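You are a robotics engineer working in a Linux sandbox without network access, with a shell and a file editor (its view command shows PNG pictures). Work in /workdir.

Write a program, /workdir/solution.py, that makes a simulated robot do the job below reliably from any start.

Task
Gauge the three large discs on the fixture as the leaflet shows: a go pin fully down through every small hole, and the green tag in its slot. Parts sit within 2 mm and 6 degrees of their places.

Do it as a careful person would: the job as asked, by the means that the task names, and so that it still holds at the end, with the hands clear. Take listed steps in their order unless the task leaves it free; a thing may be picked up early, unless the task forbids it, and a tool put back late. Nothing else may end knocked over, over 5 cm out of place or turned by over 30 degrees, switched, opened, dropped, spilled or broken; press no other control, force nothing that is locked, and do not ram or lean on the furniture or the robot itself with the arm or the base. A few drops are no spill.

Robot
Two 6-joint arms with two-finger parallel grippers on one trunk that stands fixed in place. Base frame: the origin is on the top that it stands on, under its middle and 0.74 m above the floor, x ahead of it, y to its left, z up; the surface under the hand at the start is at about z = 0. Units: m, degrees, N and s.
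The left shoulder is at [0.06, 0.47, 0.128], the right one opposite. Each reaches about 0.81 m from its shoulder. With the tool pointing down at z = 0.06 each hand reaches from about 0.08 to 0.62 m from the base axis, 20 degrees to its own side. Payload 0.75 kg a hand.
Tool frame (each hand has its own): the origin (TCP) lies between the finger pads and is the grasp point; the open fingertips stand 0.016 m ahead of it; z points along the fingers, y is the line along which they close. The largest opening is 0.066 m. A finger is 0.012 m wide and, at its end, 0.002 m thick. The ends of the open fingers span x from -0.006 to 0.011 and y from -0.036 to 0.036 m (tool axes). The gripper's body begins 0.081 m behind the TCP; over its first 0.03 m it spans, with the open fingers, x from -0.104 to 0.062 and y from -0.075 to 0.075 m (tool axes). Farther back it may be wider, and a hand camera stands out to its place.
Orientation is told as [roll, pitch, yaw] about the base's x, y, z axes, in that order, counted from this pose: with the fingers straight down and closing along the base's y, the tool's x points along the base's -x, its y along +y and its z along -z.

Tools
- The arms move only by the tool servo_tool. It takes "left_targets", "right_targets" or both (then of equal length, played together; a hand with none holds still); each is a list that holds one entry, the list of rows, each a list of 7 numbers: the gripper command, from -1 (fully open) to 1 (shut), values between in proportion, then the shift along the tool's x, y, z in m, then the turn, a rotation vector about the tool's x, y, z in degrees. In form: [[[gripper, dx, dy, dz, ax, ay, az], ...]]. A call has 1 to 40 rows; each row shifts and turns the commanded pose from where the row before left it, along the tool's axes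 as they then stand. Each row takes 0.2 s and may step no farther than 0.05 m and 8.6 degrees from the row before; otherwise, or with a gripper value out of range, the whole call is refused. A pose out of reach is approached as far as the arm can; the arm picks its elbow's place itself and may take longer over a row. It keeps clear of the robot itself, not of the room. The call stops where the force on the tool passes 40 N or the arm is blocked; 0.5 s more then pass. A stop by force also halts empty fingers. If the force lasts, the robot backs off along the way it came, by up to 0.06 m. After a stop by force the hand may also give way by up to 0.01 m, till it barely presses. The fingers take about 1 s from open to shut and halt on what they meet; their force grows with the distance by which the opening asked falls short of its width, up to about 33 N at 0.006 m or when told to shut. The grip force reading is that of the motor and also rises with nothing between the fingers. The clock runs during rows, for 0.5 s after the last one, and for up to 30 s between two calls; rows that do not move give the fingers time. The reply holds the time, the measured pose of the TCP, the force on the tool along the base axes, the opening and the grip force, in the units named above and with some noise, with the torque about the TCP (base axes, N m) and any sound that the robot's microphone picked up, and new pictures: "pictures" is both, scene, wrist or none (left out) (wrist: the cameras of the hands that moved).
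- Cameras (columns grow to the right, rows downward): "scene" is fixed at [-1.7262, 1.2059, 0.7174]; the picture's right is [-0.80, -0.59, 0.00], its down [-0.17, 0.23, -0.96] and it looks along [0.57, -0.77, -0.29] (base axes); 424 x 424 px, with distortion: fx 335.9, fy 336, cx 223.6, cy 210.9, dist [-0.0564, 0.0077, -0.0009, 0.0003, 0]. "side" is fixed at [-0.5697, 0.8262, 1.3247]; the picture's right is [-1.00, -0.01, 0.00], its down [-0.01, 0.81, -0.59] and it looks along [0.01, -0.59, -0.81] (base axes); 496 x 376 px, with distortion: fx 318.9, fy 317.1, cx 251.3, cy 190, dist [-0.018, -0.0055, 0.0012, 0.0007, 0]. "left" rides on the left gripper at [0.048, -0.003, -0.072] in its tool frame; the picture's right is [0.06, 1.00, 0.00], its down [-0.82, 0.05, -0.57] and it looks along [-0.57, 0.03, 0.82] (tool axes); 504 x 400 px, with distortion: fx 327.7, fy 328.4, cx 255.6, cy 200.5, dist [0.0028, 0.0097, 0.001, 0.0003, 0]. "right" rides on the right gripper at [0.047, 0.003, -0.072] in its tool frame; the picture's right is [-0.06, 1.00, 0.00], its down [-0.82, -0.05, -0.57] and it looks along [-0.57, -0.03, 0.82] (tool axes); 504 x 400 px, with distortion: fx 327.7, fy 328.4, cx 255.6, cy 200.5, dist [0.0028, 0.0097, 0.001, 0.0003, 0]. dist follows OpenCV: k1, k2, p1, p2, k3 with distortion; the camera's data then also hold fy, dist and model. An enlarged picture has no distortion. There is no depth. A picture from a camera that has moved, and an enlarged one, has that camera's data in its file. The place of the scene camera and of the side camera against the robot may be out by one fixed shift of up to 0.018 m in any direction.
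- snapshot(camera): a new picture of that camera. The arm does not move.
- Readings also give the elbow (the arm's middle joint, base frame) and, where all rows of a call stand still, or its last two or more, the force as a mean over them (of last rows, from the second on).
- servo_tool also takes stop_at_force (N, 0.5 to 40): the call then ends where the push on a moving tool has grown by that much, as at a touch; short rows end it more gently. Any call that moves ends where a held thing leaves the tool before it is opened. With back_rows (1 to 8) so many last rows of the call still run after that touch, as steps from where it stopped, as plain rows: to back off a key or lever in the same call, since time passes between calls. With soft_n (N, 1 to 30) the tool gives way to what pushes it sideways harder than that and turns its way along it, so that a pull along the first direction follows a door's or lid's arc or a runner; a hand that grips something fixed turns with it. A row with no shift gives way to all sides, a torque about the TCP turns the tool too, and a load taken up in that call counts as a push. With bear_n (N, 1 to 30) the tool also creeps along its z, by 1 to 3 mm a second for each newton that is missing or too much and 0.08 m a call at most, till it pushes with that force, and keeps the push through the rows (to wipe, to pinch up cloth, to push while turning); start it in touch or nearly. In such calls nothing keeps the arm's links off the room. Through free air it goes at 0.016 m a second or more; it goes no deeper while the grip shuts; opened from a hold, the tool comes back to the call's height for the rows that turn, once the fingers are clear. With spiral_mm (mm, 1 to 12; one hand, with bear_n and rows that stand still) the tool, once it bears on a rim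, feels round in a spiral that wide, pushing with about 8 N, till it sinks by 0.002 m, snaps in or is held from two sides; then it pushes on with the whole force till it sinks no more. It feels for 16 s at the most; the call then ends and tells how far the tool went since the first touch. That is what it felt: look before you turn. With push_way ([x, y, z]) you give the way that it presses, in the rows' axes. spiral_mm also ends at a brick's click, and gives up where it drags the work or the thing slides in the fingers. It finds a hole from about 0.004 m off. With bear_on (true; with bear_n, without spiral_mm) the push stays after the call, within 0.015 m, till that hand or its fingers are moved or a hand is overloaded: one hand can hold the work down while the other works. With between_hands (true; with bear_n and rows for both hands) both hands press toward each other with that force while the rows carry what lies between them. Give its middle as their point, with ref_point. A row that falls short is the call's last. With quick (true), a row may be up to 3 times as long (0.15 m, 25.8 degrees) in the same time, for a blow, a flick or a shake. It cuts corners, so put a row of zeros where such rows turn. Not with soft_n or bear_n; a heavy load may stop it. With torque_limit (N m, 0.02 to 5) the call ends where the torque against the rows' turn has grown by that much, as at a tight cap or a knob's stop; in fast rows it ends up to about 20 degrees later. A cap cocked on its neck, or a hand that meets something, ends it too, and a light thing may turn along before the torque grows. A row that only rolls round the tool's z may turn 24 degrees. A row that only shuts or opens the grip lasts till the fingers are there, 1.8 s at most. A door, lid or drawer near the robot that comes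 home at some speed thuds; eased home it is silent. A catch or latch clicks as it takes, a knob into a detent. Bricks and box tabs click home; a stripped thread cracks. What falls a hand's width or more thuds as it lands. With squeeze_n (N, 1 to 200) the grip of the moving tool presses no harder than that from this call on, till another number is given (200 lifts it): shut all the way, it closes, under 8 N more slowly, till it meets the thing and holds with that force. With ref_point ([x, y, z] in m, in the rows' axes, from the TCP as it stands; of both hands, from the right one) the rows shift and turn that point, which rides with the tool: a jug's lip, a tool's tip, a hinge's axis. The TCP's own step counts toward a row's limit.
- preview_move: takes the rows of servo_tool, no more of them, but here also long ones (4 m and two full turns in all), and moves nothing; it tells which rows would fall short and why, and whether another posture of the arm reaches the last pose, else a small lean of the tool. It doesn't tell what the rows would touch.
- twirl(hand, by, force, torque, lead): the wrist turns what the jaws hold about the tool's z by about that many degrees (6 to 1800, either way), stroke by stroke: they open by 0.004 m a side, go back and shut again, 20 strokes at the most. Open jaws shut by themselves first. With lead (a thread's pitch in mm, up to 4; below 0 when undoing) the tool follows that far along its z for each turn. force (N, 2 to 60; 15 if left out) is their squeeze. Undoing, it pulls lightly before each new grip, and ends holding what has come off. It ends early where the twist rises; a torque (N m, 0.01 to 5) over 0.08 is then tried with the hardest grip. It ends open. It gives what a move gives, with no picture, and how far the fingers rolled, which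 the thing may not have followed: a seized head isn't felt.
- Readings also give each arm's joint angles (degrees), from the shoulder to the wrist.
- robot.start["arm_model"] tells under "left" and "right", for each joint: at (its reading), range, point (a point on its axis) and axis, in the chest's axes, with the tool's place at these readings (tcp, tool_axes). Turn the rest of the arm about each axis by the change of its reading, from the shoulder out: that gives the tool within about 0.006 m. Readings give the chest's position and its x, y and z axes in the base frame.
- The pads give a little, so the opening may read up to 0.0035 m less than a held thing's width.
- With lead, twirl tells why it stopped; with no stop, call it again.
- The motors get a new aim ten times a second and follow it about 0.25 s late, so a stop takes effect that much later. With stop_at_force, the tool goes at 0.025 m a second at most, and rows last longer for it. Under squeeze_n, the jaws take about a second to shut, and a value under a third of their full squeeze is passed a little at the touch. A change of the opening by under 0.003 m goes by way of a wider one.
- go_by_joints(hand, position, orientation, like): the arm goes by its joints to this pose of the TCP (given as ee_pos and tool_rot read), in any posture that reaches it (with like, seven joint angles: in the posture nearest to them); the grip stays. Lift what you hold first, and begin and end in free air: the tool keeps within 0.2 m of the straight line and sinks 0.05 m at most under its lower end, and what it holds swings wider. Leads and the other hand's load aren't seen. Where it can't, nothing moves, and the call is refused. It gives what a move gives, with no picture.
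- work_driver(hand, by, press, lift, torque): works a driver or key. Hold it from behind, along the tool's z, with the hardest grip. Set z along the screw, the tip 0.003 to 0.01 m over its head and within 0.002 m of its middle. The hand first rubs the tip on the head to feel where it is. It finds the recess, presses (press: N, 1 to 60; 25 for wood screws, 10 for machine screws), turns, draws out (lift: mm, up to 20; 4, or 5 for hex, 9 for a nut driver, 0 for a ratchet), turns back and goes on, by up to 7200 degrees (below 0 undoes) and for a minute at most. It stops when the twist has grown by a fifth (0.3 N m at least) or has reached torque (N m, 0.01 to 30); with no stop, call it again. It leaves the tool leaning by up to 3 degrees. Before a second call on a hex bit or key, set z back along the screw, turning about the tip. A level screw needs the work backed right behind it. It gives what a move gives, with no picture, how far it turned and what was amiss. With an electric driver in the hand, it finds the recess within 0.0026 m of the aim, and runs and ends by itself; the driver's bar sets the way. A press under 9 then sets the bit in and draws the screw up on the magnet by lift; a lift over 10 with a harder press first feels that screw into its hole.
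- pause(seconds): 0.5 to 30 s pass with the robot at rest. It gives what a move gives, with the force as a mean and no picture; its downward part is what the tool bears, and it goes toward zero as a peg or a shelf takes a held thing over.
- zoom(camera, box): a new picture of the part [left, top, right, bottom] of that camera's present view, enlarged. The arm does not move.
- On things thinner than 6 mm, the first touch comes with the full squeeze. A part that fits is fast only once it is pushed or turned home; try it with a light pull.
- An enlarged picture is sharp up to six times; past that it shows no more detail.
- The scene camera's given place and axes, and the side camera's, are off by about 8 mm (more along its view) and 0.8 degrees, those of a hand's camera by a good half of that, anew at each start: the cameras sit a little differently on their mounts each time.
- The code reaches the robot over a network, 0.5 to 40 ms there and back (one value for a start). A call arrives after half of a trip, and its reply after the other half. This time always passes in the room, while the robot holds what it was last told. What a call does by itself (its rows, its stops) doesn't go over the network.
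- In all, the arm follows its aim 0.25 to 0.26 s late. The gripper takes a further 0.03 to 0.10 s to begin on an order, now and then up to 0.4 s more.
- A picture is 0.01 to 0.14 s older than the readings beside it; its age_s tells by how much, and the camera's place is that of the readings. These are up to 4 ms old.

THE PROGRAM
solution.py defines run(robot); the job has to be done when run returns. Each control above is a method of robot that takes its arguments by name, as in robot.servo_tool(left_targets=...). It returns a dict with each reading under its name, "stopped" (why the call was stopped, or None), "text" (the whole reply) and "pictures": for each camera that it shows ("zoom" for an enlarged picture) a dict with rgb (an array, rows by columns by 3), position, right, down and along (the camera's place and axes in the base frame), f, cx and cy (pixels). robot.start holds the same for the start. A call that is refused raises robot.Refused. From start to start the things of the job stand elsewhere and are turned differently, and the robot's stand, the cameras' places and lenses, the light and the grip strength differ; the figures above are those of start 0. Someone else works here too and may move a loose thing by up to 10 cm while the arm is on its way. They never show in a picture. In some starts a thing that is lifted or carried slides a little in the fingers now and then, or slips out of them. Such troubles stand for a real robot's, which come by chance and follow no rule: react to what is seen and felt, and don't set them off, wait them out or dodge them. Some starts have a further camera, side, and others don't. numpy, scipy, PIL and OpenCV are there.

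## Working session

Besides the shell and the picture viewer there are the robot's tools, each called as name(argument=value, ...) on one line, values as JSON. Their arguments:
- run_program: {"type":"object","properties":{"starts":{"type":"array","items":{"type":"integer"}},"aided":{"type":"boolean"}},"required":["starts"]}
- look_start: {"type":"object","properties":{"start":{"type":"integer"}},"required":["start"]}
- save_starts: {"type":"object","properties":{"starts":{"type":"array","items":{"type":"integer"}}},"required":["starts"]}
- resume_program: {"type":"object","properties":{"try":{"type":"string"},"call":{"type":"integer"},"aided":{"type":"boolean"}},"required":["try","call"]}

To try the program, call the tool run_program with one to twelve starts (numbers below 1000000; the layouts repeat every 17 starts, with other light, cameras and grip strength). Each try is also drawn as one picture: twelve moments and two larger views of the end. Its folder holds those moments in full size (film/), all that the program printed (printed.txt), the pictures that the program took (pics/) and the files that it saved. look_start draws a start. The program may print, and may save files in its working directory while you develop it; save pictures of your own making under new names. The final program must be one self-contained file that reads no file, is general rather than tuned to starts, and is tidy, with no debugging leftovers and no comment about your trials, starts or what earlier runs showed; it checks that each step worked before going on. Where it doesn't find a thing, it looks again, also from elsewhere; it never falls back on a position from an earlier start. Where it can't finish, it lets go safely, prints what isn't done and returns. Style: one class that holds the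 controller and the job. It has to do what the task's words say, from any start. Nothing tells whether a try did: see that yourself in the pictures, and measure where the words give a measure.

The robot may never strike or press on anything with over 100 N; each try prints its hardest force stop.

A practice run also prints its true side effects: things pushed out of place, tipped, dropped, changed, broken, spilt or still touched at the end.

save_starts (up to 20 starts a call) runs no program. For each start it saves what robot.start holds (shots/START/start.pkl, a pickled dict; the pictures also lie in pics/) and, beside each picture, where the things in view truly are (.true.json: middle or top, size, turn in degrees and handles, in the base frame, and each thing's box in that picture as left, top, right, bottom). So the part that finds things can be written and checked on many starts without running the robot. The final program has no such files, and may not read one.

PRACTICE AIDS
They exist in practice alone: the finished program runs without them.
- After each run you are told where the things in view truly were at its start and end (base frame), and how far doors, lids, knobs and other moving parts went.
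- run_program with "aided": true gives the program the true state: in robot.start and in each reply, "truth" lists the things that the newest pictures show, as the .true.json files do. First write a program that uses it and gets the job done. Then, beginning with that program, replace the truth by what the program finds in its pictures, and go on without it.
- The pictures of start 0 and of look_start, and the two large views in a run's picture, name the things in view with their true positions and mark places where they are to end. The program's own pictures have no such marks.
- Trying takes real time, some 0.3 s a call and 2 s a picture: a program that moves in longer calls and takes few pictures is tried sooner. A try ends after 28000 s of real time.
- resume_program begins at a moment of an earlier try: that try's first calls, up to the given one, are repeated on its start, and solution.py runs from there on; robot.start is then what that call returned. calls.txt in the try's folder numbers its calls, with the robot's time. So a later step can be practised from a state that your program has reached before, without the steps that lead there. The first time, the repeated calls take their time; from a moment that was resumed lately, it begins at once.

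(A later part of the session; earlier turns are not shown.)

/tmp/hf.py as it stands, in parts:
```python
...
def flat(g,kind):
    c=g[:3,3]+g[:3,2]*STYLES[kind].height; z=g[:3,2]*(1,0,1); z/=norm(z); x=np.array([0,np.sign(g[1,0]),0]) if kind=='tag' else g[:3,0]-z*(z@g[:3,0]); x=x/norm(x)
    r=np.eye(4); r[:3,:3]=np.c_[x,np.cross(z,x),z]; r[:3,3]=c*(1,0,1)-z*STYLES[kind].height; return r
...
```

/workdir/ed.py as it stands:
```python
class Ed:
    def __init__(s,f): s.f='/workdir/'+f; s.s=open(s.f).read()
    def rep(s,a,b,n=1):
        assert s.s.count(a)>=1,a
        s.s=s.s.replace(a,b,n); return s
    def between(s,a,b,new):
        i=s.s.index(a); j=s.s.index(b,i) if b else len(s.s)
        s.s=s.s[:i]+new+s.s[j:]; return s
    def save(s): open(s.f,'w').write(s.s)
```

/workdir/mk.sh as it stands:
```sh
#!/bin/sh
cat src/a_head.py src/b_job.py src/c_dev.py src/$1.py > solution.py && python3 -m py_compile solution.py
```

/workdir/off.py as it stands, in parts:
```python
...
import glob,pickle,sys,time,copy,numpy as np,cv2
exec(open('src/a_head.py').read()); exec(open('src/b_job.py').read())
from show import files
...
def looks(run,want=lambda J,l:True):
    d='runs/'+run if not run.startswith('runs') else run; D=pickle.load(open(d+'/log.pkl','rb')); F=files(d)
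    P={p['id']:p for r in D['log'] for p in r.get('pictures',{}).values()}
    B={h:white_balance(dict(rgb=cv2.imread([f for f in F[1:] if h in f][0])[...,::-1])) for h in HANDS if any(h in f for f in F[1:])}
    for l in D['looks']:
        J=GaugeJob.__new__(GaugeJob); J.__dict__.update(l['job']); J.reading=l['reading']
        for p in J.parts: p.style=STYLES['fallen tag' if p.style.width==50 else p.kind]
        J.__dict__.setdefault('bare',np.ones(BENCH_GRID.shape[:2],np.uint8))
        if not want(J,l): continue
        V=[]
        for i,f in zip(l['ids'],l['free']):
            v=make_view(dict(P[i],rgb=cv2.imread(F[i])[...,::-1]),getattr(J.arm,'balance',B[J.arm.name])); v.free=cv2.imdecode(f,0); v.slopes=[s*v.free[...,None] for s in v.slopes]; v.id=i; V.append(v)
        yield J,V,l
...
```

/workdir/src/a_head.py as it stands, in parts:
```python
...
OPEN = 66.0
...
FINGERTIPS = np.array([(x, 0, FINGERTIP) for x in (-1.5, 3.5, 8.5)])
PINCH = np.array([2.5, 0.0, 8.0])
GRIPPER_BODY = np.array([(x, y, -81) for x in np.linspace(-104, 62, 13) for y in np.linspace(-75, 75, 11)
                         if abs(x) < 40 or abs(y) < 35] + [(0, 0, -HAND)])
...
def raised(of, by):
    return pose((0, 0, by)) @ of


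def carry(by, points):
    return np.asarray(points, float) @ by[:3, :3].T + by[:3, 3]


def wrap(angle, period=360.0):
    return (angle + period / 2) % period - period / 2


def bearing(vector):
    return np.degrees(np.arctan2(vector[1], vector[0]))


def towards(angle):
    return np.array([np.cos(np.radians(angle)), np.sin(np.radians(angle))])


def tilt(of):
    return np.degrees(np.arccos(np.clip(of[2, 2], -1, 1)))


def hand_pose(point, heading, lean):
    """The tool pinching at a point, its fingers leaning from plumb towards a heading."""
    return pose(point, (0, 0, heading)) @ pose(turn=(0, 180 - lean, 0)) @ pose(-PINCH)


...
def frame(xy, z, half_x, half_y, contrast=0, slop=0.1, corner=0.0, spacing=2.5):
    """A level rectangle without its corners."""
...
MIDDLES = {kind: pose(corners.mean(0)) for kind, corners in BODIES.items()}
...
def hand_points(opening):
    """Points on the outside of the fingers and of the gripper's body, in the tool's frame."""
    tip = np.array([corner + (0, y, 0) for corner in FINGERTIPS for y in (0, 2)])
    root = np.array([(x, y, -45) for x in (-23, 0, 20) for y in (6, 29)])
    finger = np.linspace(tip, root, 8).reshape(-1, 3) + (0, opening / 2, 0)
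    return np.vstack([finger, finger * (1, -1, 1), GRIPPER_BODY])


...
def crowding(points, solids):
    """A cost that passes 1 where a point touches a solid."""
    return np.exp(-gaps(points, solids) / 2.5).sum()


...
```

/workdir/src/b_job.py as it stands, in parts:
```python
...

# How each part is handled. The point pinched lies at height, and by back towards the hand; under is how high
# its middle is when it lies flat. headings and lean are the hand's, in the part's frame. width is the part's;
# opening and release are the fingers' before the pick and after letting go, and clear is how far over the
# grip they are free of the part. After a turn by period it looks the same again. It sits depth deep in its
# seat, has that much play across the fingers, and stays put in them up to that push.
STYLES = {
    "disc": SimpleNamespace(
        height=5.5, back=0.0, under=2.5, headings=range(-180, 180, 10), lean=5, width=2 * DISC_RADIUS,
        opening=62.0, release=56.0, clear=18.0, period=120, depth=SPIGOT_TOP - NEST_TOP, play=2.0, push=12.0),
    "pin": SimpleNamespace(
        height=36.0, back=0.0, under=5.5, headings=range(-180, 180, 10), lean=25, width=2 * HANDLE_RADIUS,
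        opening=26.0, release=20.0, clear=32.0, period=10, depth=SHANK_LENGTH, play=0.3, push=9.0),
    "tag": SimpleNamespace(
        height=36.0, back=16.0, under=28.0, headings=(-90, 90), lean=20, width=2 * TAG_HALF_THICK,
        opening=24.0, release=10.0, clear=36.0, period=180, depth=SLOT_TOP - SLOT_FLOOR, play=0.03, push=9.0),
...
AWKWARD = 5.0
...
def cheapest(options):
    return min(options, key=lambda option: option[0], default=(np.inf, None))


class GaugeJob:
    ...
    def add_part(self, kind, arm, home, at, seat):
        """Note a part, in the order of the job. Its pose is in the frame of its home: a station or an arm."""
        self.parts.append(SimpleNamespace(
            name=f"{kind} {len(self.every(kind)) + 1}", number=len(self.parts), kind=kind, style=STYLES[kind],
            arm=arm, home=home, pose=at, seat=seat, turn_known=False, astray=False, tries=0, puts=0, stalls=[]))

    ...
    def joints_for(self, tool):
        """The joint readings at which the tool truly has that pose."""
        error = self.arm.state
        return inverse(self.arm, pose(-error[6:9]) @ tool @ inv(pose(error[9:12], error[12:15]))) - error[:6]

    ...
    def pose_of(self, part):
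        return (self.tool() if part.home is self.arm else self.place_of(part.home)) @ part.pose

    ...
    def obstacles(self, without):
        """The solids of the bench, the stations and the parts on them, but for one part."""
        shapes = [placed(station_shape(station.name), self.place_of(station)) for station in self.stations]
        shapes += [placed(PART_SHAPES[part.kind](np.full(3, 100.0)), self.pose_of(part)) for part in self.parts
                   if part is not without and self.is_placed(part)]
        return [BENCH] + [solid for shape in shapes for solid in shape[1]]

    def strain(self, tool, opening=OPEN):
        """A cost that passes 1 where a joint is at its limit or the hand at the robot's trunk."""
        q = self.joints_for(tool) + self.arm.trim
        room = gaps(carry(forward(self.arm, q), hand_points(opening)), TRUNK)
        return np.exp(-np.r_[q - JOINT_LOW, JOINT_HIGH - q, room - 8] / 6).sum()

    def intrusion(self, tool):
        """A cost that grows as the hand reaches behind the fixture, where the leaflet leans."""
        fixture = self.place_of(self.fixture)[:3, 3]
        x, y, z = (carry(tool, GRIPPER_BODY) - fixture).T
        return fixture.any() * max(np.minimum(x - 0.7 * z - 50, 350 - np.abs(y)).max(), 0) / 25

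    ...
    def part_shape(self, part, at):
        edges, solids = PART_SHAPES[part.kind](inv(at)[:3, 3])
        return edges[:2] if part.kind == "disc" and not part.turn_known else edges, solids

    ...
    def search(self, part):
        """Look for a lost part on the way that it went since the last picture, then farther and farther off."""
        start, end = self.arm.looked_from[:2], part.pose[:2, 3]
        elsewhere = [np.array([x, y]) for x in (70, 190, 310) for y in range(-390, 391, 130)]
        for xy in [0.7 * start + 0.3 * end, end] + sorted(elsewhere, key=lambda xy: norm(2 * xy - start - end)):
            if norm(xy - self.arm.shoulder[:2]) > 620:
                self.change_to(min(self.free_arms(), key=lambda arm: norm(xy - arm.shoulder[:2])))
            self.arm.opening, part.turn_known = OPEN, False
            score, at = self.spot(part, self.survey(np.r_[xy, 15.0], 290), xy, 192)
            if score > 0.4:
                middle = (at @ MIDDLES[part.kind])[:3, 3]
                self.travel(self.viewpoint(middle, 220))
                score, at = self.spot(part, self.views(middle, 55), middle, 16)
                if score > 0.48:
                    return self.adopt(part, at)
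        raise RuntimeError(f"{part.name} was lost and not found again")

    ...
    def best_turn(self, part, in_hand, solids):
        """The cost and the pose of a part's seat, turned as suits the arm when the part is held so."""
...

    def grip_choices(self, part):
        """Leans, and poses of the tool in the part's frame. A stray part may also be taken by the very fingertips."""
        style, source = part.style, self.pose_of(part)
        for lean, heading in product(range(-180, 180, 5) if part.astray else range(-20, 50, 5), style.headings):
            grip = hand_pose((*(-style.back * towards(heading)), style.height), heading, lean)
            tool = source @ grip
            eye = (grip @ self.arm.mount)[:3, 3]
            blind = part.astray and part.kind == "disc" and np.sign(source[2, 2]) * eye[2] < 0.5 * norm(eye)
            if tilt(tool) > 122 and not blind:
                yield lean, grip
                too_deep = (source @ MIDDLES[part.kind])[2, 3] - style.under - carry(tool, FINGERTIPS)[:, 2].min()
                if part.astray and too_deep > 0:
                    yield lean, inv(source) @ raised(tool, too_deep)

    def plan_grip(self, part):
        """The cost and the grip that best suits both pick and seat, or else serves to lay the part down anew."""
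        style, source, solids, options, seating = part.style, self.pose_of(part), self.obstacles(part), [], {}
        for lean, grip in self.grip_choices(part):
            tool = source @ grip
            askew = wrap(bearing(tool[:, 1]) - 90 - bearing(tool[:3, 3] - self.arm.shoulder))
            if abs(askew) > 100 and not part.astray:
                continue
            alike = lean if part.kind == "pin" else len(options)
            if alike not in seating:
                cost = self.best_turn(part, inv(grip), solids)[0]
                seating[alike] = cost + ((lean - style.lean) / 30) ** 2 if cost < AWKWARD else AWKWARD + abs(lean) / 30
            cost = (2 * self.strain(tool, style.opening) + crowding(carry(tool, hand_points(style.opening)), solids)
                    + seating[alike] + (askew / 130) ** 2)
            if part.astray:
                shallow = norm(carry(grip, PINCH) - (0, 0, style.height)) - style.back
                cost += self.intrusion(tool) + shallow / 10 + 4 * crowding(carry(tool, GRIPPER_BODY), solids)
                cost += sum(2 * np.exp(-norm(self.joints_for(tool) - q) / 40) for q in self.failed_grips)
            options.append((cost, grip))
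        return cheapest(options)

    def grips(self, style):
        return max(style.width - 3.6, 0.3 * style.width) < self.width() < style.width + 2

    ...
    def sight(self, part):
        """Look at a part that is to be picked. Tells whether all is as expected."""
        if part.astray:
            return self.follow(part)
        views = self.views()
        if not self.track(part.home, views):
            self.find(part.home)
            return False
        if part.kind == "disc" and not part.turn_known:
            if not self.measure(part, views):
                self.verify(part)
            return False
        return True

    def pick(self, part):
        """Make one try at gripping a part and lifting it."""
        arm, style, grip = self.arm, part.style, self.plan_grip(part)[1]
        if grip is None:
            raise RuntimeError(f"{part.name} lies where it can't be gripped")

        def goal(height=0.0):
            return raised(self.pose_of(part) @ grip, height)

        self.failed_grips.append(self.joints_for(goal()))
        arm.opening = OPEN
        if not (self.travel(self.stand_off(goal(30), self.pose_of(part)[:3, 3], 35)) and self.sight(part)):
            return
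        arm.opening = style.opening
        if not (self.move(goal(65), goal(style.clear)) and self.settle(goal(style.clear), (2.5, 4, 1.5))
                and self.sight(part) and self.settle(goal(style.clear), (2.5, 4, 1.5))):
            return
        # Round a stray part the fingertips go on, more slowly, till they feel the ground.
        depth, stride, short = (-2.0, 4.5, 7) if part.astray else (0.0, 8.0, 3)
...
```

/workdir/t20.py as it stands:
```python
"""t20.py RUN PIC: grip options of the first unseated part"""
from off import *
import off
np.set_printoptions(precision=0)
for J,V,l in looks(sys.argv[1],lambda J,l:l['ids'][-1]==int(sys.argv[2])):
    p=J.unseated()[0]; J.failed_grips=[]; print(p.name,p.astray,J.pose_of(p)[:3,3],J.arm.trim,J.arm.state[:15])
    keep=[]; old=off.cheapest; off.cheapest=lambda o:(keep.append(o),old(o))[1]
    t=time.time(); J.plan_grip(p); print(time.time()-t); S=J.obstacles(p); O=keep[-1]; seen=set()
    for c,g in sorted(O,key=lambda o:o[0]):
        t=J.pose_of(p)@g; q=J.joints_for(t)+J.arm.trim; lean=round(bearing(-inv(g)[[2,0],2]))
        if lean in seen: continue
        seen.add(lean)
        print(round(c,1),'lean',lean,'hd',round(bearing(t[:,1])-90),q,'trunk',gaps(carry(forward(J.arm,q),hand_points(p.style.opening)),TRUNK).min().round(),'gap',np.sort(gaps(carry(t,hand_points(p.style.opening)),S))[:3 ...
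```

```bash
cd /workdir && python3 - <<'E'
from ed import Ed
e=Ed('src/b_job.py')
e.rep('''# How each part is handled. The point pinched lies at height, and by back towards the hand; under is how high
# its middle is when it lies flat. headings and lean are the hand's, in the part's frame. width is the part's;
# opening and release are the fingers' before the pick and after letting go, and clear is how far over the
# grip they are free of the part. After a turn by period it looks the same again. It sits depth deep in its
# seat, has that much play across the fingers, and stays put in them up to that push.
''','''# How each part is handled.
#   height, backs     the point pinched: how high on the part, and how far towards the hand (the first is best)
#   headings, lean    the hand's ways to it, in the part's frame
#   width, under      its size across the fingers, and the height of its middle when it lies flat
#   opening, release  the fingers' gap before the pick and after letting go
#   clear             how far over the grip the fingers are free of it
#   period, depth     the turn after which it looks the same again, and how deep it sits in its seat
#   play, push        how loose it is across the fingers, and the push up to which it stays put in them
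''')
e.rep("height=5.5, back=0.0,","height=5.5, backs=[0],").rep("height=36.0, back=0.0, under=5.5","height=36.0, backs=[0, -3.5], under=5.5").rep("back=16.0","backs=[16]").rep("back=0.0","backs=[0]")
e.between('''    def grip_choices(self, part):''','''    def grips(self, style):''','''    def grip_choices(self, part):
        """Poses of the tool in the part's frame, each with its lean and how far it is from the best point to pinch."""
        style, source = part.style, self.pose_of(part)
        leans = range(-180, 180, 5) if part.astray else range(-20, 50, 5)
        for lean, heading, back in product(leans, style.headings, style.backs[:1] if part.astray else style.backs):
            grip = hand_pose((*(-back * towards(heading)), style.height), heading, lean)
            tool = source @ grip
            eye = (grip @ self.arm.mount)[:3, 3]
            blind = part.astray and part.kind == "disc" and np.sign(source[2, 2]) * eye[2] < 0.5 * norm(eye)
            if tilt(tool) > 122 and not blind:
                yield grip, lean, abs(back - style.backs[0])
                too_deep = (source @ MIDDLES[part.kind])[2, 3] - style.under - carry(tool, FINGERTIPS)[:, 2].min()
                if part.astray and too_deep > 0:
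                    yield inv(source) @ raised(tool, too_deep), lean, too_deep

    def plan_grip(self, part):
        """The cost and the grip that best suits both pick and seat, or else serves to lay the part down anew."""
        style, source, solids, options, seating = part.style, self.pose_of(part), self.obstacles(part), [], {}
        for grip, lean, off in self.grip_choices(part):
            tool = source @ grip
            askew = wrap(bearing(tool[:, 1]) - 90 - bearing(tool[:3, 3] - self.arm.shoulder))
            if abs(askew) > 100 and not part.astray:
                continue
            alike = lean if part.kind == "pin" else len(options)
            if alike not in seating:
                cost = self.best_turn(part, inv(grip), solids)[0]
                seating[alike] = cost + ((lean - style.lean) / 30) ** 2 if cost < AWKWARD else AWKWARD + abs(lean) / 30
            cost = (2 * self.strain(tool, style.opening) + crowding(carry(tool, hand_points(style.opening)), solids)
                    + seating[alike] + (askew / 130) ** 2 + off / (10 if part.astray else 4)
                    + sum(2 * np.exp(-norm(self.joints_for(tool) - q) / 40) for q in self.failed_grips))
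            if part.astray:
                cost += self.intrusion(tool) + 4 * crowding(carry(tool, GRIPPER_BODY), solids)
            options.append((cost, grip))
        return cheapest(options)

''')
e.rep('turn_known=False, astray=False, tries=0, puts=0, stalls=[]))','turn_known=kind != "disc", astray=False,\n            tries=0, puts=0, stalls=[]))')
e.rep('''return edges[:2] if part.kind == "disc" and not part.turn_known else edges, solids''','''return edges if part.turn_known else edges[:2], solids''')
e.rep('''self.arm.opening, part.turn_known = OPEN, False''','''self.arm.opening, part.turn_known = OPEN, part.kind != "disc"''')
e.rep('''        if part.kind == "disc" and not part.turn_known:
            if not self.measure''','''        if not part.turn_known:
            if not self.measure''')
e.rep('''        self.failed_grips.append(self.joints_for(goal()))
''','''        if part.turn_known:
            self.failed_grips.append(self.joints_for(goal()))
''')
e.rep('''                    + sum(2 * np.exp(-norm(self.joints_for(tool) - q) / 40) for q in self.failed_grips))
''',''')\n            if self.failed_grips:\n                cost += 2 * np.exp(-norm(self.joints_for(tool) - self.failed_grips, axis=1) / 40).sum()\n''').rep("(10 if part.astray else 4)\n)","(10 if part.astray else 4))")
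e.save()
Ed('off.py').rep("else p.kind]","else p.kind]; p.turn_known|=p.kind!='disc'").save()
Ed('t20.py').rep("'hd',","'back',round(norm(carry(g,PINCH)[:2]),1),'hd',").save()
E
python3 t20.py 026_start216 17 | head -8; python3 t20.py 026_start215 17 | head -5
```

```text
pin 1 False [ 104. -357.    5.] [0. 0. 0. 0. 0. 0.] [ 0.  0. -0. -2. -1.  1. -0. -0. -1. -0.  0.  0.  0. -0.  0.]
1.0560953617095947
10.0 lean -10 back 3.5 hd 68 [ 69. -26. 152.   2.  65.  -1.] trunk 2.0 gap [ 2.  6. 16.] place 1.3
11.4 lean -15 back 3.5 hd 68 [ 68. -21. 150.   2.  68.  -1.] trunk 1.0 gap [ 1.  5. 16.] place 1.4
11.6 lean -5 back 3.5 hd 68 [ 69. -31. 155.   2.  63.  -1.] trunk -0.0 gap [ 3.  7. 16.] place 1.1
12.6 lean -20 back 3.5 hd 68 [ 68. -17. 148.   2.  71.  -1.] trunk 1.0 gap [ 0.  3. 14.] place 1.5
16.5 lean 0 back 3.5 hd 68 [ 69. -36. 158.   2.  60.  -1.] trunk -3.0 gap [ 4.  9. 16.] place 0.4
26.2 lean 5 back 3.5 hd 68 [ 69. -42. 160.   2.  58.  -0.] trunk -6.0 gap [ 4. 10. 16.] place 0.2
pin 1 False [  76. -298.    5.] [0. 0. 0. 0. 0. 0.] [-0.  0. -1.  2. -3. -0.  0. -0. -1.  0. -0. -0.  0.  0. -0.]
1.0238535404205322
1.6 lean 30 back 0.0 hd -15 [113. -12. 147. -27.  70. 142.] trunk 17.0 gap [ 3.  9. 10.] place 0.1
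1.8 lean 25 back 0.0 hd -15 [109. -15. 148. -25.  67. 137.] trunk 15.0 gap [ 3. 10. 13.] place 0.1
1.8 lean 35 back 0.0 hd -5 [119. -11. 149. -33.  70. 142.] trunk 14.0 gap [ 6.  8. 12.] place 0.1
```

```bash
cd /workdir && ./mk.sh e0 && cat fake.py | head -40
```

```text
# smoke test with a robot that follows its rows exactly and shows one fixed picture
import pickle, os, numpy as np
src=open('solution.py').read(); os.makedirs('/tmp/fk',exist_ok=True)
s=pickle.load(open('shots/5/start.pkl','rb')); os.chdir('/tmp/fk'); exec(src)
class R:
    start=s; Refused=KeyError
    def __init__(r): r.t={h:read_pose(s,h) for h in HANDS}; r.last=dict(s,pictures={})
    def servo_tool(r,**k):
        o=dict(r.last)
        for h in HANDS:
            for row in k.get(h+'_targets',[[]])[0]:
                assert norm(row[1:4])<=.05 and norm(row[4:])<=8.6,row
                r.t[h]=r.t[h]@pose(np.array(row[1:4])*1000,row[4:])
            o[h+'_ee_pos']=r.t[h][:3,3]/1000; o[h+'_tool_rot']=Rotation.from_matrix(r.t[h][:3,:3]*(-1,1,-1)).as_euler('xyz',True)
        r.last=o; return o
    def snapshot(r,camera): return dict(pictures={camera:dict(s['pictures'][camera])})
    def zoom(r,camera,box): return dict(pictures={'zoom':dict(s['pictures'][camera])})
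def find(self,st):
    self.travel(self.viewpoint(np.r_[SEARCH_POINTS[st.name][0], 15.0], 310)); print(st.name,self.tool()[:3,3],180-tilt(self.tool()),inverse(self.arm,self.tool()))
    for a in self.arms: a.state[st.states]={'fixture':(108,-10,0),'stand':(60,285,23),'rack':(89,-273,-26)}[st.name]
GaugeJob.find=find
_fm=GaugeJob.fit_mount; GaugeJob.fit_mount=lambda s:_fm(s) or True
GaugeJob.grips=lambda *a:True
_m=GaugeJob.measure
def m(self,part,*a):
    p=part.pose; _m(self,part,*a); part.pose=p; part.turn_known=True; return True
GaugeJob.measure=m
_t=GaugeJob.track; GaugeJob.track=lambda *a:_t(*a) or True
run(R()); os.system('grep PLAN notes.txt')
```

run_program(starts=[210,212,216,233,250,227,237,232,221,222,223,224], aided=true)

```text
start 210: the program ran to its end; ended at 628 s after 496 calls; force stops 0; side effects: none; picture: runs/029_start210/film.png
truly, at the start (base frame, m): gauged tag middle [0.106, 0.255, 0.041], turned -72.0 degrees; large flange disc middle [0.011, 0.306, 0.027], turned -20.0 degrees; go pin middle [0.091, -0.238, 0.03], turned -101.0 degrees; go pin middle [0.084, -0.273, 0.03], turned -101.0 degrees; go pin middle [0.077, -0.308, 0.03], turned -101.0 degrees; large flange disc middle [0.035, 0.23, 0.027], turned 43.0 degrees; go pin middle [0.12, -0.28, 0.03], turned -101.0 degrees; go pin middle [0.112, -0.315, 0.03], turned -101.0 degrees; large flange disc middle [0.083, 0.329, 0.027], turned -64.0 degrees; go pin middle [0.162, -0.252, 0.03], turned -101.0 degrees; go pin middle [0.155, -0.287, 0.03], turned -101.0 degrees; go pin middle [0.148, -0.323, 0.03], turned -101.0 degrees; leaflet middle [0.347, 0.072, 0.133], turned -92.0 degrees; gauge fixture middle [0.158, -0.01, 0.02], turned -90.0 degrees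; pin rack middle [0.12, -0.28, 0.009], turned -101.0 degrees; disc stand middle [0.057, 0.279, 0.016], turned -72.0 degrees
truly, at the end (base frame, m): gauged tag middle [0.168, -0.123, 0.048], turned -90.0 degrees; large flange disc middle [0.158, 0.02, 0.035], turned 0.0 degrees; go pin middle [0.174, -0.06, 0.044], turned -68.0 degrees; go pin middle [0.174, 0.02, 0.044], turned -70.0 degrees; go pin middle [0.174, 0.1, 0.044], turned -80.0 degrees; large flange disc middle [0.158, -0.06, 0.035], turned 0.0 degrees; go pin middle [0.15, 0.034, 0.044], turned -140.0 degrees; go pin middle [0.15, 0.114, 0.044], turned 10.0 degrees; large flange disc middle [0.158, 0.1, 0.035], turned -120.0 degrees; go pin middle [0.15, -0.073, 0.044], turned -61.0 degrees; go pin middle [0.15, 0.007, 0.044], turned -151.0 degrees; go pin middle [0.15, 0.086, 0.044], turned -90.0 degrees; pin rack middle [0.122, -0.278, 0.009], turned -101.0 degrees; disc stand middle [0.057, 0.279, 0.016], turned -72.0 degrees; gearbox cover middle [0.133, 0.635, 0.008], turned -86.0 degrees; leaflet middle [0.347, 0.072, 0.133], turned -92.0 degrees
Done: three discs, nine pins and the tag are seated.
tries [3, 2, 2, 2, 3, 2, 2, 2, 3, 2, 2, 2, 2]
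calls 496 pictures 118 time 628.2

start 212: the program ran to its end; ended at 788 s after 614 calls; force stops 0; side effects: none; picture: runs/029_start212/film.png
truly, at the start (base frame, m): gauged tag middle [0.37, 0.332, 0.041], turned -73.0 degrees; large flange disc middle [0.276, 0.386, 0.027], turned -21.0 degrees; large flange disc middle [0.299, 0.309, 0.027], turned 42.0 degrees; large flange disc middle [0.347, 0.407, 0.027], turned -65.0 degrees; go pin middle [0.289, -0.262, 0.03], turned -119.0 degrees; gauge fixture middle [0.308, 0.04, 0.02], turned -90.0 degrees; pin rack middle [0.24, -0.276, 0.009], turned -119.0 degrees; leaflet middle [0.607, -0.007, 0.133], turned -97.0 degrees; disc stand middle [0.321, 0.357, 0.016], turned -73.0 degrees
truly, at the end (base frame, m): gauged tag middle [0.318, -0.073, 0.048], turned -90.0 degrees; large flange disc middle [0.308, 0.07, 0.035], turned -120.0 degrees; large flange disc middle [0.308, -0.01, 0.035], turned 0.0 degrees; go pin middle [0.324, -0.01, 0.044], turned -4.0 degrees; large flange disc middle [0.308, 0.15, 0.035], turned -120.0 degrees; go pin middle [0.3, -0.023, 0.044], turned -123.0 degrees; pin rack middle [0.239, -0.277, 0.009], turned -119.0 degrees; disc stand middle [0.321, 0.357, 0.016], turned -74.0 degrees; gearbox cover middle [0.283, 0.685, 0.008], turned -86.0 degrees; thumb nut middle [0.378, 0.655, 0.008], turned -90.0 degrees; thumb nut middle [0.378, 0.72, 0.008], turned -90.0 degrees; gauge fixture middle [0.308, 0.04, 0.02], turned -90.0 degrees
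Done: three discs, nine pins and the tag are seated.
tries [3, 2, 2, 2, 3, 2, 2, 2, 4, 2, 4, 2, 3]
calls 614 pictures 135 time 788.1

start 216: the program ran to its end; ended at 645 s after 535 calls; force stops 0; side effects: none; picture: runs/029_start216/film.png
truly, at the start (base frame, m): gauged tag middle [0.074, 0.2, 0.041], turned -123.0 degrees; large flange disc middle [0.053, 0.306, 0.027], turned -71.0 degrees; go pin middle [0.087, -0.283, 0.03], turned -82.0 degrees; go pin middle [0.092, -0.319, 0.03], turned -82.0 degrees; go pin middle [0.097, -0.355, 0.03], turned -82.0 degrees; large flange disc middle [0.009, 0.239, 0.027], turned -8.0 degrees; go pin middle [0.122, -0.278, 0.03], turned -82.0 degrees; go pin middle [0.128, -0.314, 0.03], turned -82.0 degrees; go pin middle [0.133, -0.349, 0.03], turned -82.0 degrees; large flange disc middle [0.116, 0.266, 0.027], turned -115.0 degrees; go pin middle [0.158, -0.273, 0.03], turned -82.0 degrees; go pin middle [0.163, -0.309, 0.03], turned -82.0 degrees; go pin middle [0.168, -0.344, 0.03], turned -82.0 degrees; thumb nut middle [0.228, 0.555, 0.008], turned -90.0 degrees; thumb nut middle [0.228, 0.62, 0.008], turned -90.0 degrees; gearbox cover middle [0.133, 0.585, 0.008], turned -86.0 degrees
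truly, at the end (base frame, m): gauged tag middle [0.168, -0.172, 0.048], turned -90.0 degrees; large flange disc middle [0.158, -0.03, 0.035], turned -120.0 degrees; go pin middle [0.15, -0.044, 0.044], turned -68.0 degrees; go pin middle [0.15, 0.037, 0.044], turned -103.0 degrees; go pin middle [0.15, 0.064, 0.044], turned 9.0 degrees; large flange disc middle [0.158, -0.11, 0.035], turned 0.0 degrees; go pin middle [0.174, -0.11, 0.044], turned 21.0 degrees; go pin middle [0.174, -0.03, 0.044], turned -39.0 degrees; go pin middle [0.174, 0.05, 0.044], turned -26.0 degrees; large flange disc middle [0.158, 0.05, 0.035], turned -120.0 degrees; go pin middle [0.15, -0.123, 0.044], turned -120.0 degrees; go pin middle [0.15, -0.096, 0.044], turned -41.0 degrees; go pin middle [0.15, -0.016, 0.044], turned -59.0 degrees; pin rack middle [0.129, -0.313, 0.009], turned -81.0 degrees; thumb nut middle [0.228, 0.555, 0.008], turned -90.0 degrees; gearbox cover middle [0.133, 0.585, 0.008], turned -86.0 degrees
Done: three discs, nine pins and the tag are seated.
tries [3, 2, 2, 2, 3, 2, 2, 2, 3, 2, 2, 2, 4]
calls 535 pictures 127 time 644.8

start 233: the program ran to its end; ended at 630 s after 523 calls; force stops 0; side effects: none; picture: runs/029_start233/film.png
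truly, at the start (base frame, m): gauged tag middle [0.074, 0.2, 0.041], turned -123.0 degrees; large flange disc middle [0.053, 0.306, 0.027], turned -71.0 degrees; large flange disc middle [0.009, 0.239, 0.027], turned -8.0 degrees; large flange disc middle [0.116, 0.266, 0.027], turned -115.0 degrees; pin rack middle [0.128, -0.314, 0.009], turned -82.0 degrees; gearbox cover middle [0.133, 0.585, 0.008], turned -86.0 degrees; ring gear middle [0.228, 0.73, 0.009], turned -98.0 degrees; gauge fixture middle [0.158, -0.06, 0.02], turned -90.0 degrees
truly, at the end (base frame, m): gauged tag middle [0.167, -0.173, 0.048], turned -90.0 degrees; large flange disc middle [0.158, -0.03, 0.035], turned -120.0 degrees; large flange disc middle [0.158, -0.11, 0.035], turned 0.0 degrees; go pin middle [0.174, -0.11, 0.044], turned 21.0 degrees; large flange disc middle [0.158, 0.05, 0.035], turned -120.0 degrees; go pin middle [0.15, -0.123, 0.044], turned -120.0 degrees; pin rack middle [0.129, -0.312, 0.009], turned -81.0 degrees; gearbox cover middle [0.133, 0.585, 0.008], turned -86.0 degrees; disc stand middle [0.063, 0.251, 0.016], turned -123.0 degrees; ring gear middle [0.228, 0.73, 0.009], turned -98.0 degrees; ring gear middle [0.128, 0.73, 0.009], turned -84.0 degrees; gauge fixture middle [0.158, -0.06, 0.02], turned -90.0 degrees; leaflet middle [0.414, 0.053, 0.133], turned -99.0 degrees
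Done: three discs, nine pins and the tag are seated.
tries [3, 2, 4, 2, 3, 2, 2, 2, 3, 2, 2, 2, 2]
calls 523 pictures 127 time 630.2

start 250: the program ran to its end; ended at 641 s after 517 calls; force stops 0; side effects: none; picture: runs/029_start250/film.png
truly, at the start (base frame, m): gauged tag middle [0.074, 0.2, 0.041], turned -123.0 degrees; large flange disc middle [0.053, 0.306, 0.027], turned -71.0 degrees; large flange disc middle [0.009, 0.239, 0.027], turned -8.0 degrees; large flange disc middle [0.116, 0.266, 0.027], turned -115.0 degrees; ring gear middle [0.228, 0.73, 0.009], turned -98.0 degrees; pin rack middle [0.128, -0.314, 0.009], turned -82.0 degrees; ring gear middle [0.128, 0.73, 0.009], turned -84.0 degrees; leaflet middle [0.414, 0.053, 0.133], turned -99.0 degrees; disc stand middle [0.061, 0.254, 0.016], turned -123.0 degrees
truly, at the end (base frame, m): gauged tag middle [0.169, -0.173, 0.048], turned -90.0 degrees; large flange disc middle [0.158, -0.03, 0.035], turned -120.0 degrees; large flange disc middle [0.158, -0.11, 0.035], turned 0.0 degrees; go pin middle [0.174, -0.11, 0.044], turned 20.0 degrees; go pin middle [0.15, -0.124, 0.044], turned -120.0 degrees; pin rack middle [0.129, -0.312, 0.009], turned -81.0 degrees; disc stand middle [0.061, 0.253, 0.016], turned -123.0 degrees; ring gear middle [0.228, 0.73, 0.009], turned -98.0 degrees; ring gear middle [0.128, 0.73, 0.009], turned -84.0 degrees; gauge fixture middle [0.158, -0.06, 0.02], turned -90.0 degrees; leaflet middle [0.414, 0.053, 0.133], turned -99.0 degrees
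Done: three discs, nine pins and the tag are seated.
tries [3, 2, 2, 2, 3, 2, 2, 2, 4, 2, 2, 2, 2]
calls 517 pictures 123 time 640.7

start 227: the program ran to its end; ended at 710 s after 527 calls; force stops 0; side effects: none; picture: runs/029_start227/film.png
truly, at the start (base frame, m): gauged tag middle [0.106, 0.255, 0.041], turned -72.0 degrees; large flange disc middle [0.011, 0.306, 0.027], turned -20.0 degrees; large flange disc middle [0.035, 0.23, 0.027], turned 43.0 degrees; large flange disc middle [0.083, 0.329, 0.027], turned -64.0 degrees; leaflet middle [0.347, 0.072, 0.133], turned -92.0 degrees; gauge fixture middle [0.158, -0.01, 0.02], turned -90.0 degrees; pin rack middle [0.12, -0.28, 0.009], turned -101.0 degrees; disc stand middle [0.057, 0.279, 0.016], turned -72.0 degrees
truly, at the end (base frame, m): gauged tag middle [0.168, -0.124, 0.048], turned -90.0 degrees; large flange disc middle [0.158, 0.02, 0.035], turned -120.0 degrees; go pin middle [0.174, -0.06, 0.044], turned -97.0 degrees; large flange disc middle [0.158, -0.06, 0.035], turned 0.0 degrees; large flange disc middle [0.158, 0.1, 0.035], turned -120.0 degrees; go pin middle [0.15, -0.073, 0.044], turned -60.0 degrees; pin rack middle [0.121, -0.279, 0.009], turned -101.0 degrees; disc stand middle [0.06, 0.277, 0.016], turned -73.0 degrees; gearbox cover middle [0.133, 0.635, 0.008], turned -86.0 degrees; thumb nut middle [0.228, 0.67, 0.008], turned -90.0 degrees; leaflet middle [0.347, 0.072, 0.133], turned -92.0 degrees; ring gear middle [0.228, 0.78, 0.009], turned -98.0 degrees; ring gear middle [0.128, 0.78, 0.009], turned -84.0 degrees; gauge fixture middle [0.158, -0.01, 0.02], turned -90.0 degrees
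Done: three discs, nine pins and the tag are seated.
tries [3, 2, 2, 2, 7, 2, 2, 2, 3, 2, 2, 2, 2]
calls 527 pictures 134 time 709.7

start 237: the program ran to its end; ended at 897 s after 623 calls; force stops 1, the hardest at 40 N; side effects: none; picture: runs/029_start237/film.png
truly, at the start (base frame, m): gauged tag middle [0.111, 0.266, 0.041], turned -67.0 degrees; large flange disc middle [0.012, 0.309, 0.027], turned -15.0 degrees; large flange disc middle [0.043, 0.235, 0.027], turned 48.0 degrees; large flange disc middle [0.081, 0.338, 0.027], turned -59.0 degrees; pin rack middle [0.089, -0.273, 0.009], turned -116.0 degrees; leaflet middle [0.396, -0.018, 0.133], turned -99.0 degrees; gearbox cover middle [0.083, 0.635, 0.008], turned -86.0 degrees; ring gear middle [0.178, 0.78, 0.009], turned -98.0 degrees; disc stand middle [0.059, 0.285, 0.016], turned -67.0 degrees
truly, at the end (base frame, m): gauged tag middle [0.117, -0.123, 0.048], turned -90.0 degrees; large flange disc middle [0.108, 0.02, 0.035], turned 0.0 degrees; go pin middle [0.1, -0.074, 0.044], turned -88.0 degrees; large flange disc middle [0.108, -0.06, 0.035], turned 120.0 degrees; go pin middle [0.124, -0.06, 0.044], turned -109.0 degrees; large flange disc middle [0.108, 0.1, 0.035], turned -120.0 degrees; pin rack middle [0.09, -0.272, 0.009], turned -116.0 degrees; disc stand middle [0.06, 0.285, 0.016], turned -67.0 degrees; gearbox cover middle [0.083, 0.635, 0.008], turned -86.0 degrees; ring gear middle [0.178, 0.78, 0.009], turned -98.0 degrees; ring gear middle [0.078, 0.78, 0.009], turned -84.0 degrees; leaflet middle [0.396, -0.018, 0.133], turned -99.0 degrees
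Done: three discs, nine pins and the tag are seated.
tries [13, 2, 2, 2, 3, 2, 2, 2, 3, 2, 2, 2, 2]
calls 623 pictures 151 time 896.7

start 232: the program ran to its end; ended at 597 s after 490 calls; force stops 0; side effects: none; picture: runs/029_start232/film.png
truly, at the start (base frame, m): gauged tag middle [0.217, 0.283, 0.041], turned -92.0 degrees; large flange disc middle [0.144, 0.363, 0.027], turned -40.0 degrees; large flange disc middle [0.142, 0.283, 0.027], turned 23.0 degrees; large flange disc middle [0.219, 0.361, 0.027], turned -84.0 degrees; leaflet middle [0.404, 0.073, 0.133], turned -91.0 degrees; gauge fixture middle [0.158, -0.01, 0.02], turned -90.0 degrees; disc stand middle [0.178, 0.322, 0.016], turned -92.0 degrees; pin rack middle [0.062, -0.271, 0.009], turned -91.0 degrees
truly, at the end (base frame, m): gauged tag middle [0.167, -0.123, 0.048], turned -90.0 degrees; go pin middle [0.174, -0.06, 0.044], turned -75.0 degrees; large flange disc middle [0.158, -0.06, 0.035], turned 0.0 degrees; large flange disc middle [0.158, 0.1, 0.035], turned -120.0 degrees; go pin middle [0.15, -0.074, 0.044], turned -98.0 degrees; disc stand middle [0.179, 0.322, 0.016], turned -92.0 degrees; pin rack middle [0.064, -0.27, 0.009], turned -91.0 degrees; gearbox cover middle [0.133, 0.635, 0.008], turned -86.0 degrees; leaflet middle [0.404, 0.073, 0.133], turned -91.0 degrees; ring gear middle [0.228, 0.78, 0.009], turned -98.0 degrees; ring gear middle [0.128, 0.78, 0.009], turned -84.0 degrees; gauge fixture middle [0.158, -0.01, 0.02], turned -90.0 degrees
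Done: three discs, nine pins and the tag are seated.
tries [3, 2, 2, 2, 3, 2, 2, 2, 3, 2, 2, 2, 2]
calls 490 pictures 118 time 596.7

start 221: the program ran to its end; ended at 773 s after 578 calls; force stops 0; side effects: none; picture: runs/029_start221/film.png
truly, at the start (base frame, m): gauged tag middle [0.199, 0.208, 0.041], turned -102.0 degrees; large flange disc middle [0.142, 0.3, 0.027], turned -50.0 degrees; go pin middle [0.218, -0.299, 0.03], turned -124.0 degrees; go pin middle [0.197, -0.328, 0.03], turned -124.0 degrees; go pin middle [0.177, -0.358, 0.03], turned -124.0 degrees; large flange disc middle [0.125, 0.221, 0.027], turned 13.0 degrees; go pin middle [0.247, -0.319, 0.03], turned -124.0 degrees; go pin middle [0.227, -0.349, 0.03], turned -124.0 degrees; go pin middle [0.207, -0.378, 0.03], turned -124.0 degrees; large flange disc middle [0.215, 0.284, 0.027], turned -94.0 degrees; go pin middle [0.277, -0.339, 0.03], turned -124.0 degrees; go pin middle [0.257, -0.369, 0.03], turned -124.0 degrees; go pin middle [0.236, -0.399, 0.03], turned -124.0 degrees; thumb nut middle [0.278, 0.555, 0.008], turned -90.0 degrees; leaflet middle [0.463, -0.185, 0.133], turned -92.0 degrees; pin rack middle [0.227, -0.349, 0.009], turned -124.0 degrees
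truly, at the end (base frame, m): gauged tag middle [0.218, -0.174, 0.048], turned -90.0 degrees; large flange disc middle [0.208, -0.03, 0.035], turned -120.0 degrees; large flange disc middle [0.208, -0.11, 0.035], turned 0.0 degrees; go pin middle [0.224, -0.11, 0.044], turned -33.0 degrees; go pin middle [0.224, -0.03, 0.044], turned -29.0 degrees; go pin middle [0.224, 0.05, 0.044], turned -39.0 degrees; large flange disc middle [0.208, 0.05, 0.035], turned -120.0 degrees; go pin middle [0.2, -0.124, 0.044], turned -60.0 degrees; pin rack middle [0.228, -0.348, 0.009], turned -125.0 degrees; disc stand middle [0.168, 0.253, 0.016], turned -102.0 degrees; thumb nut middle [0.278, 0.555, 0.008], turned -90.0 degrees; gearbox cover middle [0.183, 0.585, 0.008], turned -86.0 degrees; thumb nut middle [0.278, 0.62, 0.008], turned -90.0 degrees; leaflet middle [0.463, -0.185, 0.133], turned -92.0 degrees; ring gear middle [0.178, 0.73, 0.009], turned -84.0 degrees; ring gear middle [0.278, 0.73, 0.009], turned -98.0 degrees
Done: three discs, nine pins and the tag are seated.
tries [3, 2, 2, 2, 3, 2, 2, 2, 3, 2, 2, 2, 4]
calls 578 pictures 127 time 773.2

start 222: the program ran to its end; ended at 675 s after 534 calls; force stops 0; side effects: none; picture: runs/029_start222/film.png
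truly, at the start (base frame, m): gauged tag middle [0.31, 0.251, 0.041], turned -76.0 degrees; large flange disc middle [0.219, 0.308, 0.027], turned -24.0 degrees; go pin middle [0.248, -0.256, 0.03], turned -68.0 degrees; go pin middle [0.261, -0.289, 0.03], turned -68.0 degrees; go pin middle [0.275, -0.322, 0.03], turned -68.0 degrees; large flange disc middle [0.238, 0.231, 0.027], turned 39.0 degrees; go pin middle [0.282, -0.242, 0.03], turned -68.0 degrees; go pin middle [0.295, -0.276, 0.03], turned -68.0 degrees; go pin middle [0.308, -0.309, 0.03], turned -68.0 degrees; large flange disc middle [0.291, 0.327, 0.027], turned -68.0 degrees; go pin middle [0.315, -0.229, 0.03], turned -68.0 degrees; go pin middle [0.328, -0.263, 0.03], turned -68.0 degrees; go pin middle [0.342, -0.296, 0.03], turned -68.0 degrees; leaflet middle [0.513, -0.001, 0.133], turned -95.0 degrees; gauge fixture middle [0.258, -0.01, 0.02], turned -90.0 degrees; pin rack middle [0.295, -0.276, 0.009], turned -68.0 degrees
truly, at the end (base frame, m): gauged tag middle [0.268, -0.123, 0.048], turned -90.0 degrees; large flange disc middle [0.258, -0.06, 0.035], turned 0.0 degrees; large flange disc middle [0.258, 0.1, 0.035], turned -120.0 degrees; go pin middle [0.25, -0.073, 0.044], turned -20.0 degrees; go pin middle [0.274, -0.06, 0.044], turned -36.0 degrees; disc stand middle [0.262, 0.278, 0.016], turned -76.0 degrees; pin rack middle [0.295, -0.276, 0.009], turned -69.0 degrees; gearbox cover middle [0.233, 0.635, 0.008], turned -86.0 degrees; ring gear middle [0.228, 0.78, 0.009], turned -84.0 degrees; ring gear middle [0.328, 0.78, 0.009], turned -98.0 degrees; gauge fixture middle [0.258, -0.01, 0.02], turned -90.0 degrees
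Done: three discs, nine pins and the tag are seated.
tries [3, 2, 2, 2, 6, 2, 2, 2, 3, 2, 2, 2, 3]
calls 534 pictures 131 time 675.2

start 223: the program ran to its end; ended at 883 s after 626 calls; force stops 0; side effects: none; picture: runs/029_start223/film.png
truly, at the start (base frame, m): gauged tag middle [0.338, 0.274, 0.041], turned -80.0 degrees; large flange disc middle [0.25, 0.338, 0.027], turned -28.0 degrees; large flange disc middle [0.264, 0.259, 0.027], turned 35.0 degrees; large flange disc middle [0.324, 0.351, 0.027], turned -72.0 degrees; gauge fixture middle [0.308, -0.01, 0.02], turned -90.0 degrees; pin rack middle [0.206, -0.269, 0.009], turned -98.0 degrees; leaflet middle [0.564, 0.083, 0.133], turned -92.0 degrees; disc stand middle [0.292, 0.305, 0.016], turned -80.0 degrees
truly, at the end (base frame, m): gauged tag middle [0.318, -0.123, 0.048], turned -90.0 degrees; large flange disc middle [0.308, 0.02, 0.035], turned -120.0 degrees; large flange disc middle [0.308, -0.06, 0.035], turned 0.0 degrees; go pin middle [0.324, -0.06, 0.044], turned -20.0 degrees; large flange disc middle [0.308, 0.1, 0.035], turned -120.0 degrees; go pin middle [0.3, -0.073, 0.044], turned -50.0 degrees; pin rack middle [0.205, -0.269, 0.009], turned -99.0 degrees; disc stand middle [0.292, 0.305, 0.016], turned -80.0 degrees; gearbox cover middle [0.283, 0.635, 0.008], turned -86.0 degrees; thumb nut middle [0.378, 0.605, 0.008], turned -90.0 degrees; thumb nut middle [0.378, 0.67, 0.008], turned -90.0 degrees; ring gear middle [0.278, 0.78, 0.009], turned -84.0 degrees; gauge fixture middle [0.308, -0.01, 0.02], turned -90.0 degrees; ring gear middle [0.378, 0.78, 0.009], turned -98.0 degrees
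Done: three discs, nine pins and the tag are seated.
tries [12, 2, 2, 2, 3, 2, 2, 2, 3, 2, 2, 2, 2]
calls 626 pictures 147 time 882.7

start 224: the program ran to its end; ended at 587 s after 490 calls; force stops 0; side effects: none; picture: runs/029_start224/film.png
truly, at the start (base frame, m): gauged tag middle [0.259, 0.24, 0.041], turned -84.0 degrees; large flange disc middle [0.177, 0.311, 0.027], turned -32.0 degrees; large flange disc middle [0.185, 0.231, 0.027], turned 31.0 degrees; large flange disc middle [0.252, 0.318, 0.027], turned -76.0 degrees; leaflet middle [0.489, 0.081, 0.133], turned -80.0 degrees; pin rack middle [0.326, -0.316, 0.009], turned -99.0 degrees; gauge fixture middle [0.258, -0.01, 0.02], turned -90.0 degrees; disc stand middle [0.216, 0.274, 0.016], turned -84.0 degrees
truly, at the end (base frame, m): gauged tag middle [0.268, -0.124, 0.048], turned -90.0 degrees; large flange disc middle [0.258, 0.02, 0.035], turned 0.0 degrees; large flange disc middle [0.258, -0.06, 0.035], turned 0.0 degrees; large flange disc middle [0.258, 0.1, 0.035], turned -120.0 degrees; go pin middle [0.25, -0.073, 0.044], turned -49.0 degrees; go pin middle [0.274, -0.06, 0.044], turned -60.0 degrees; disc stand middle [0.216, 0.275, 0.016], turned -84.0 degrees; pin rack middle [0.326, -0.316, 0.009], turned -99.0 degrees; gearbox cover middle [0.233, 0.635, 0.008], turned -86.0 degrees; gauge fixture middle [0.258, -0.01, 0.02], turned -90.0 degrees; ring gear middle [0.328, 0.78, 0.009], turned -98.0 degrees; leaflet middle [0.489, 0.081, 0.133], turned -80.0 degrees
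Done: three discs, nine pins and the tag are seated.
tries [3, 2, 2, 2, 3, 2, 2, 2, 3, 2, 2, 2, 2]
calls 490 pictures 117 time 587.0
```

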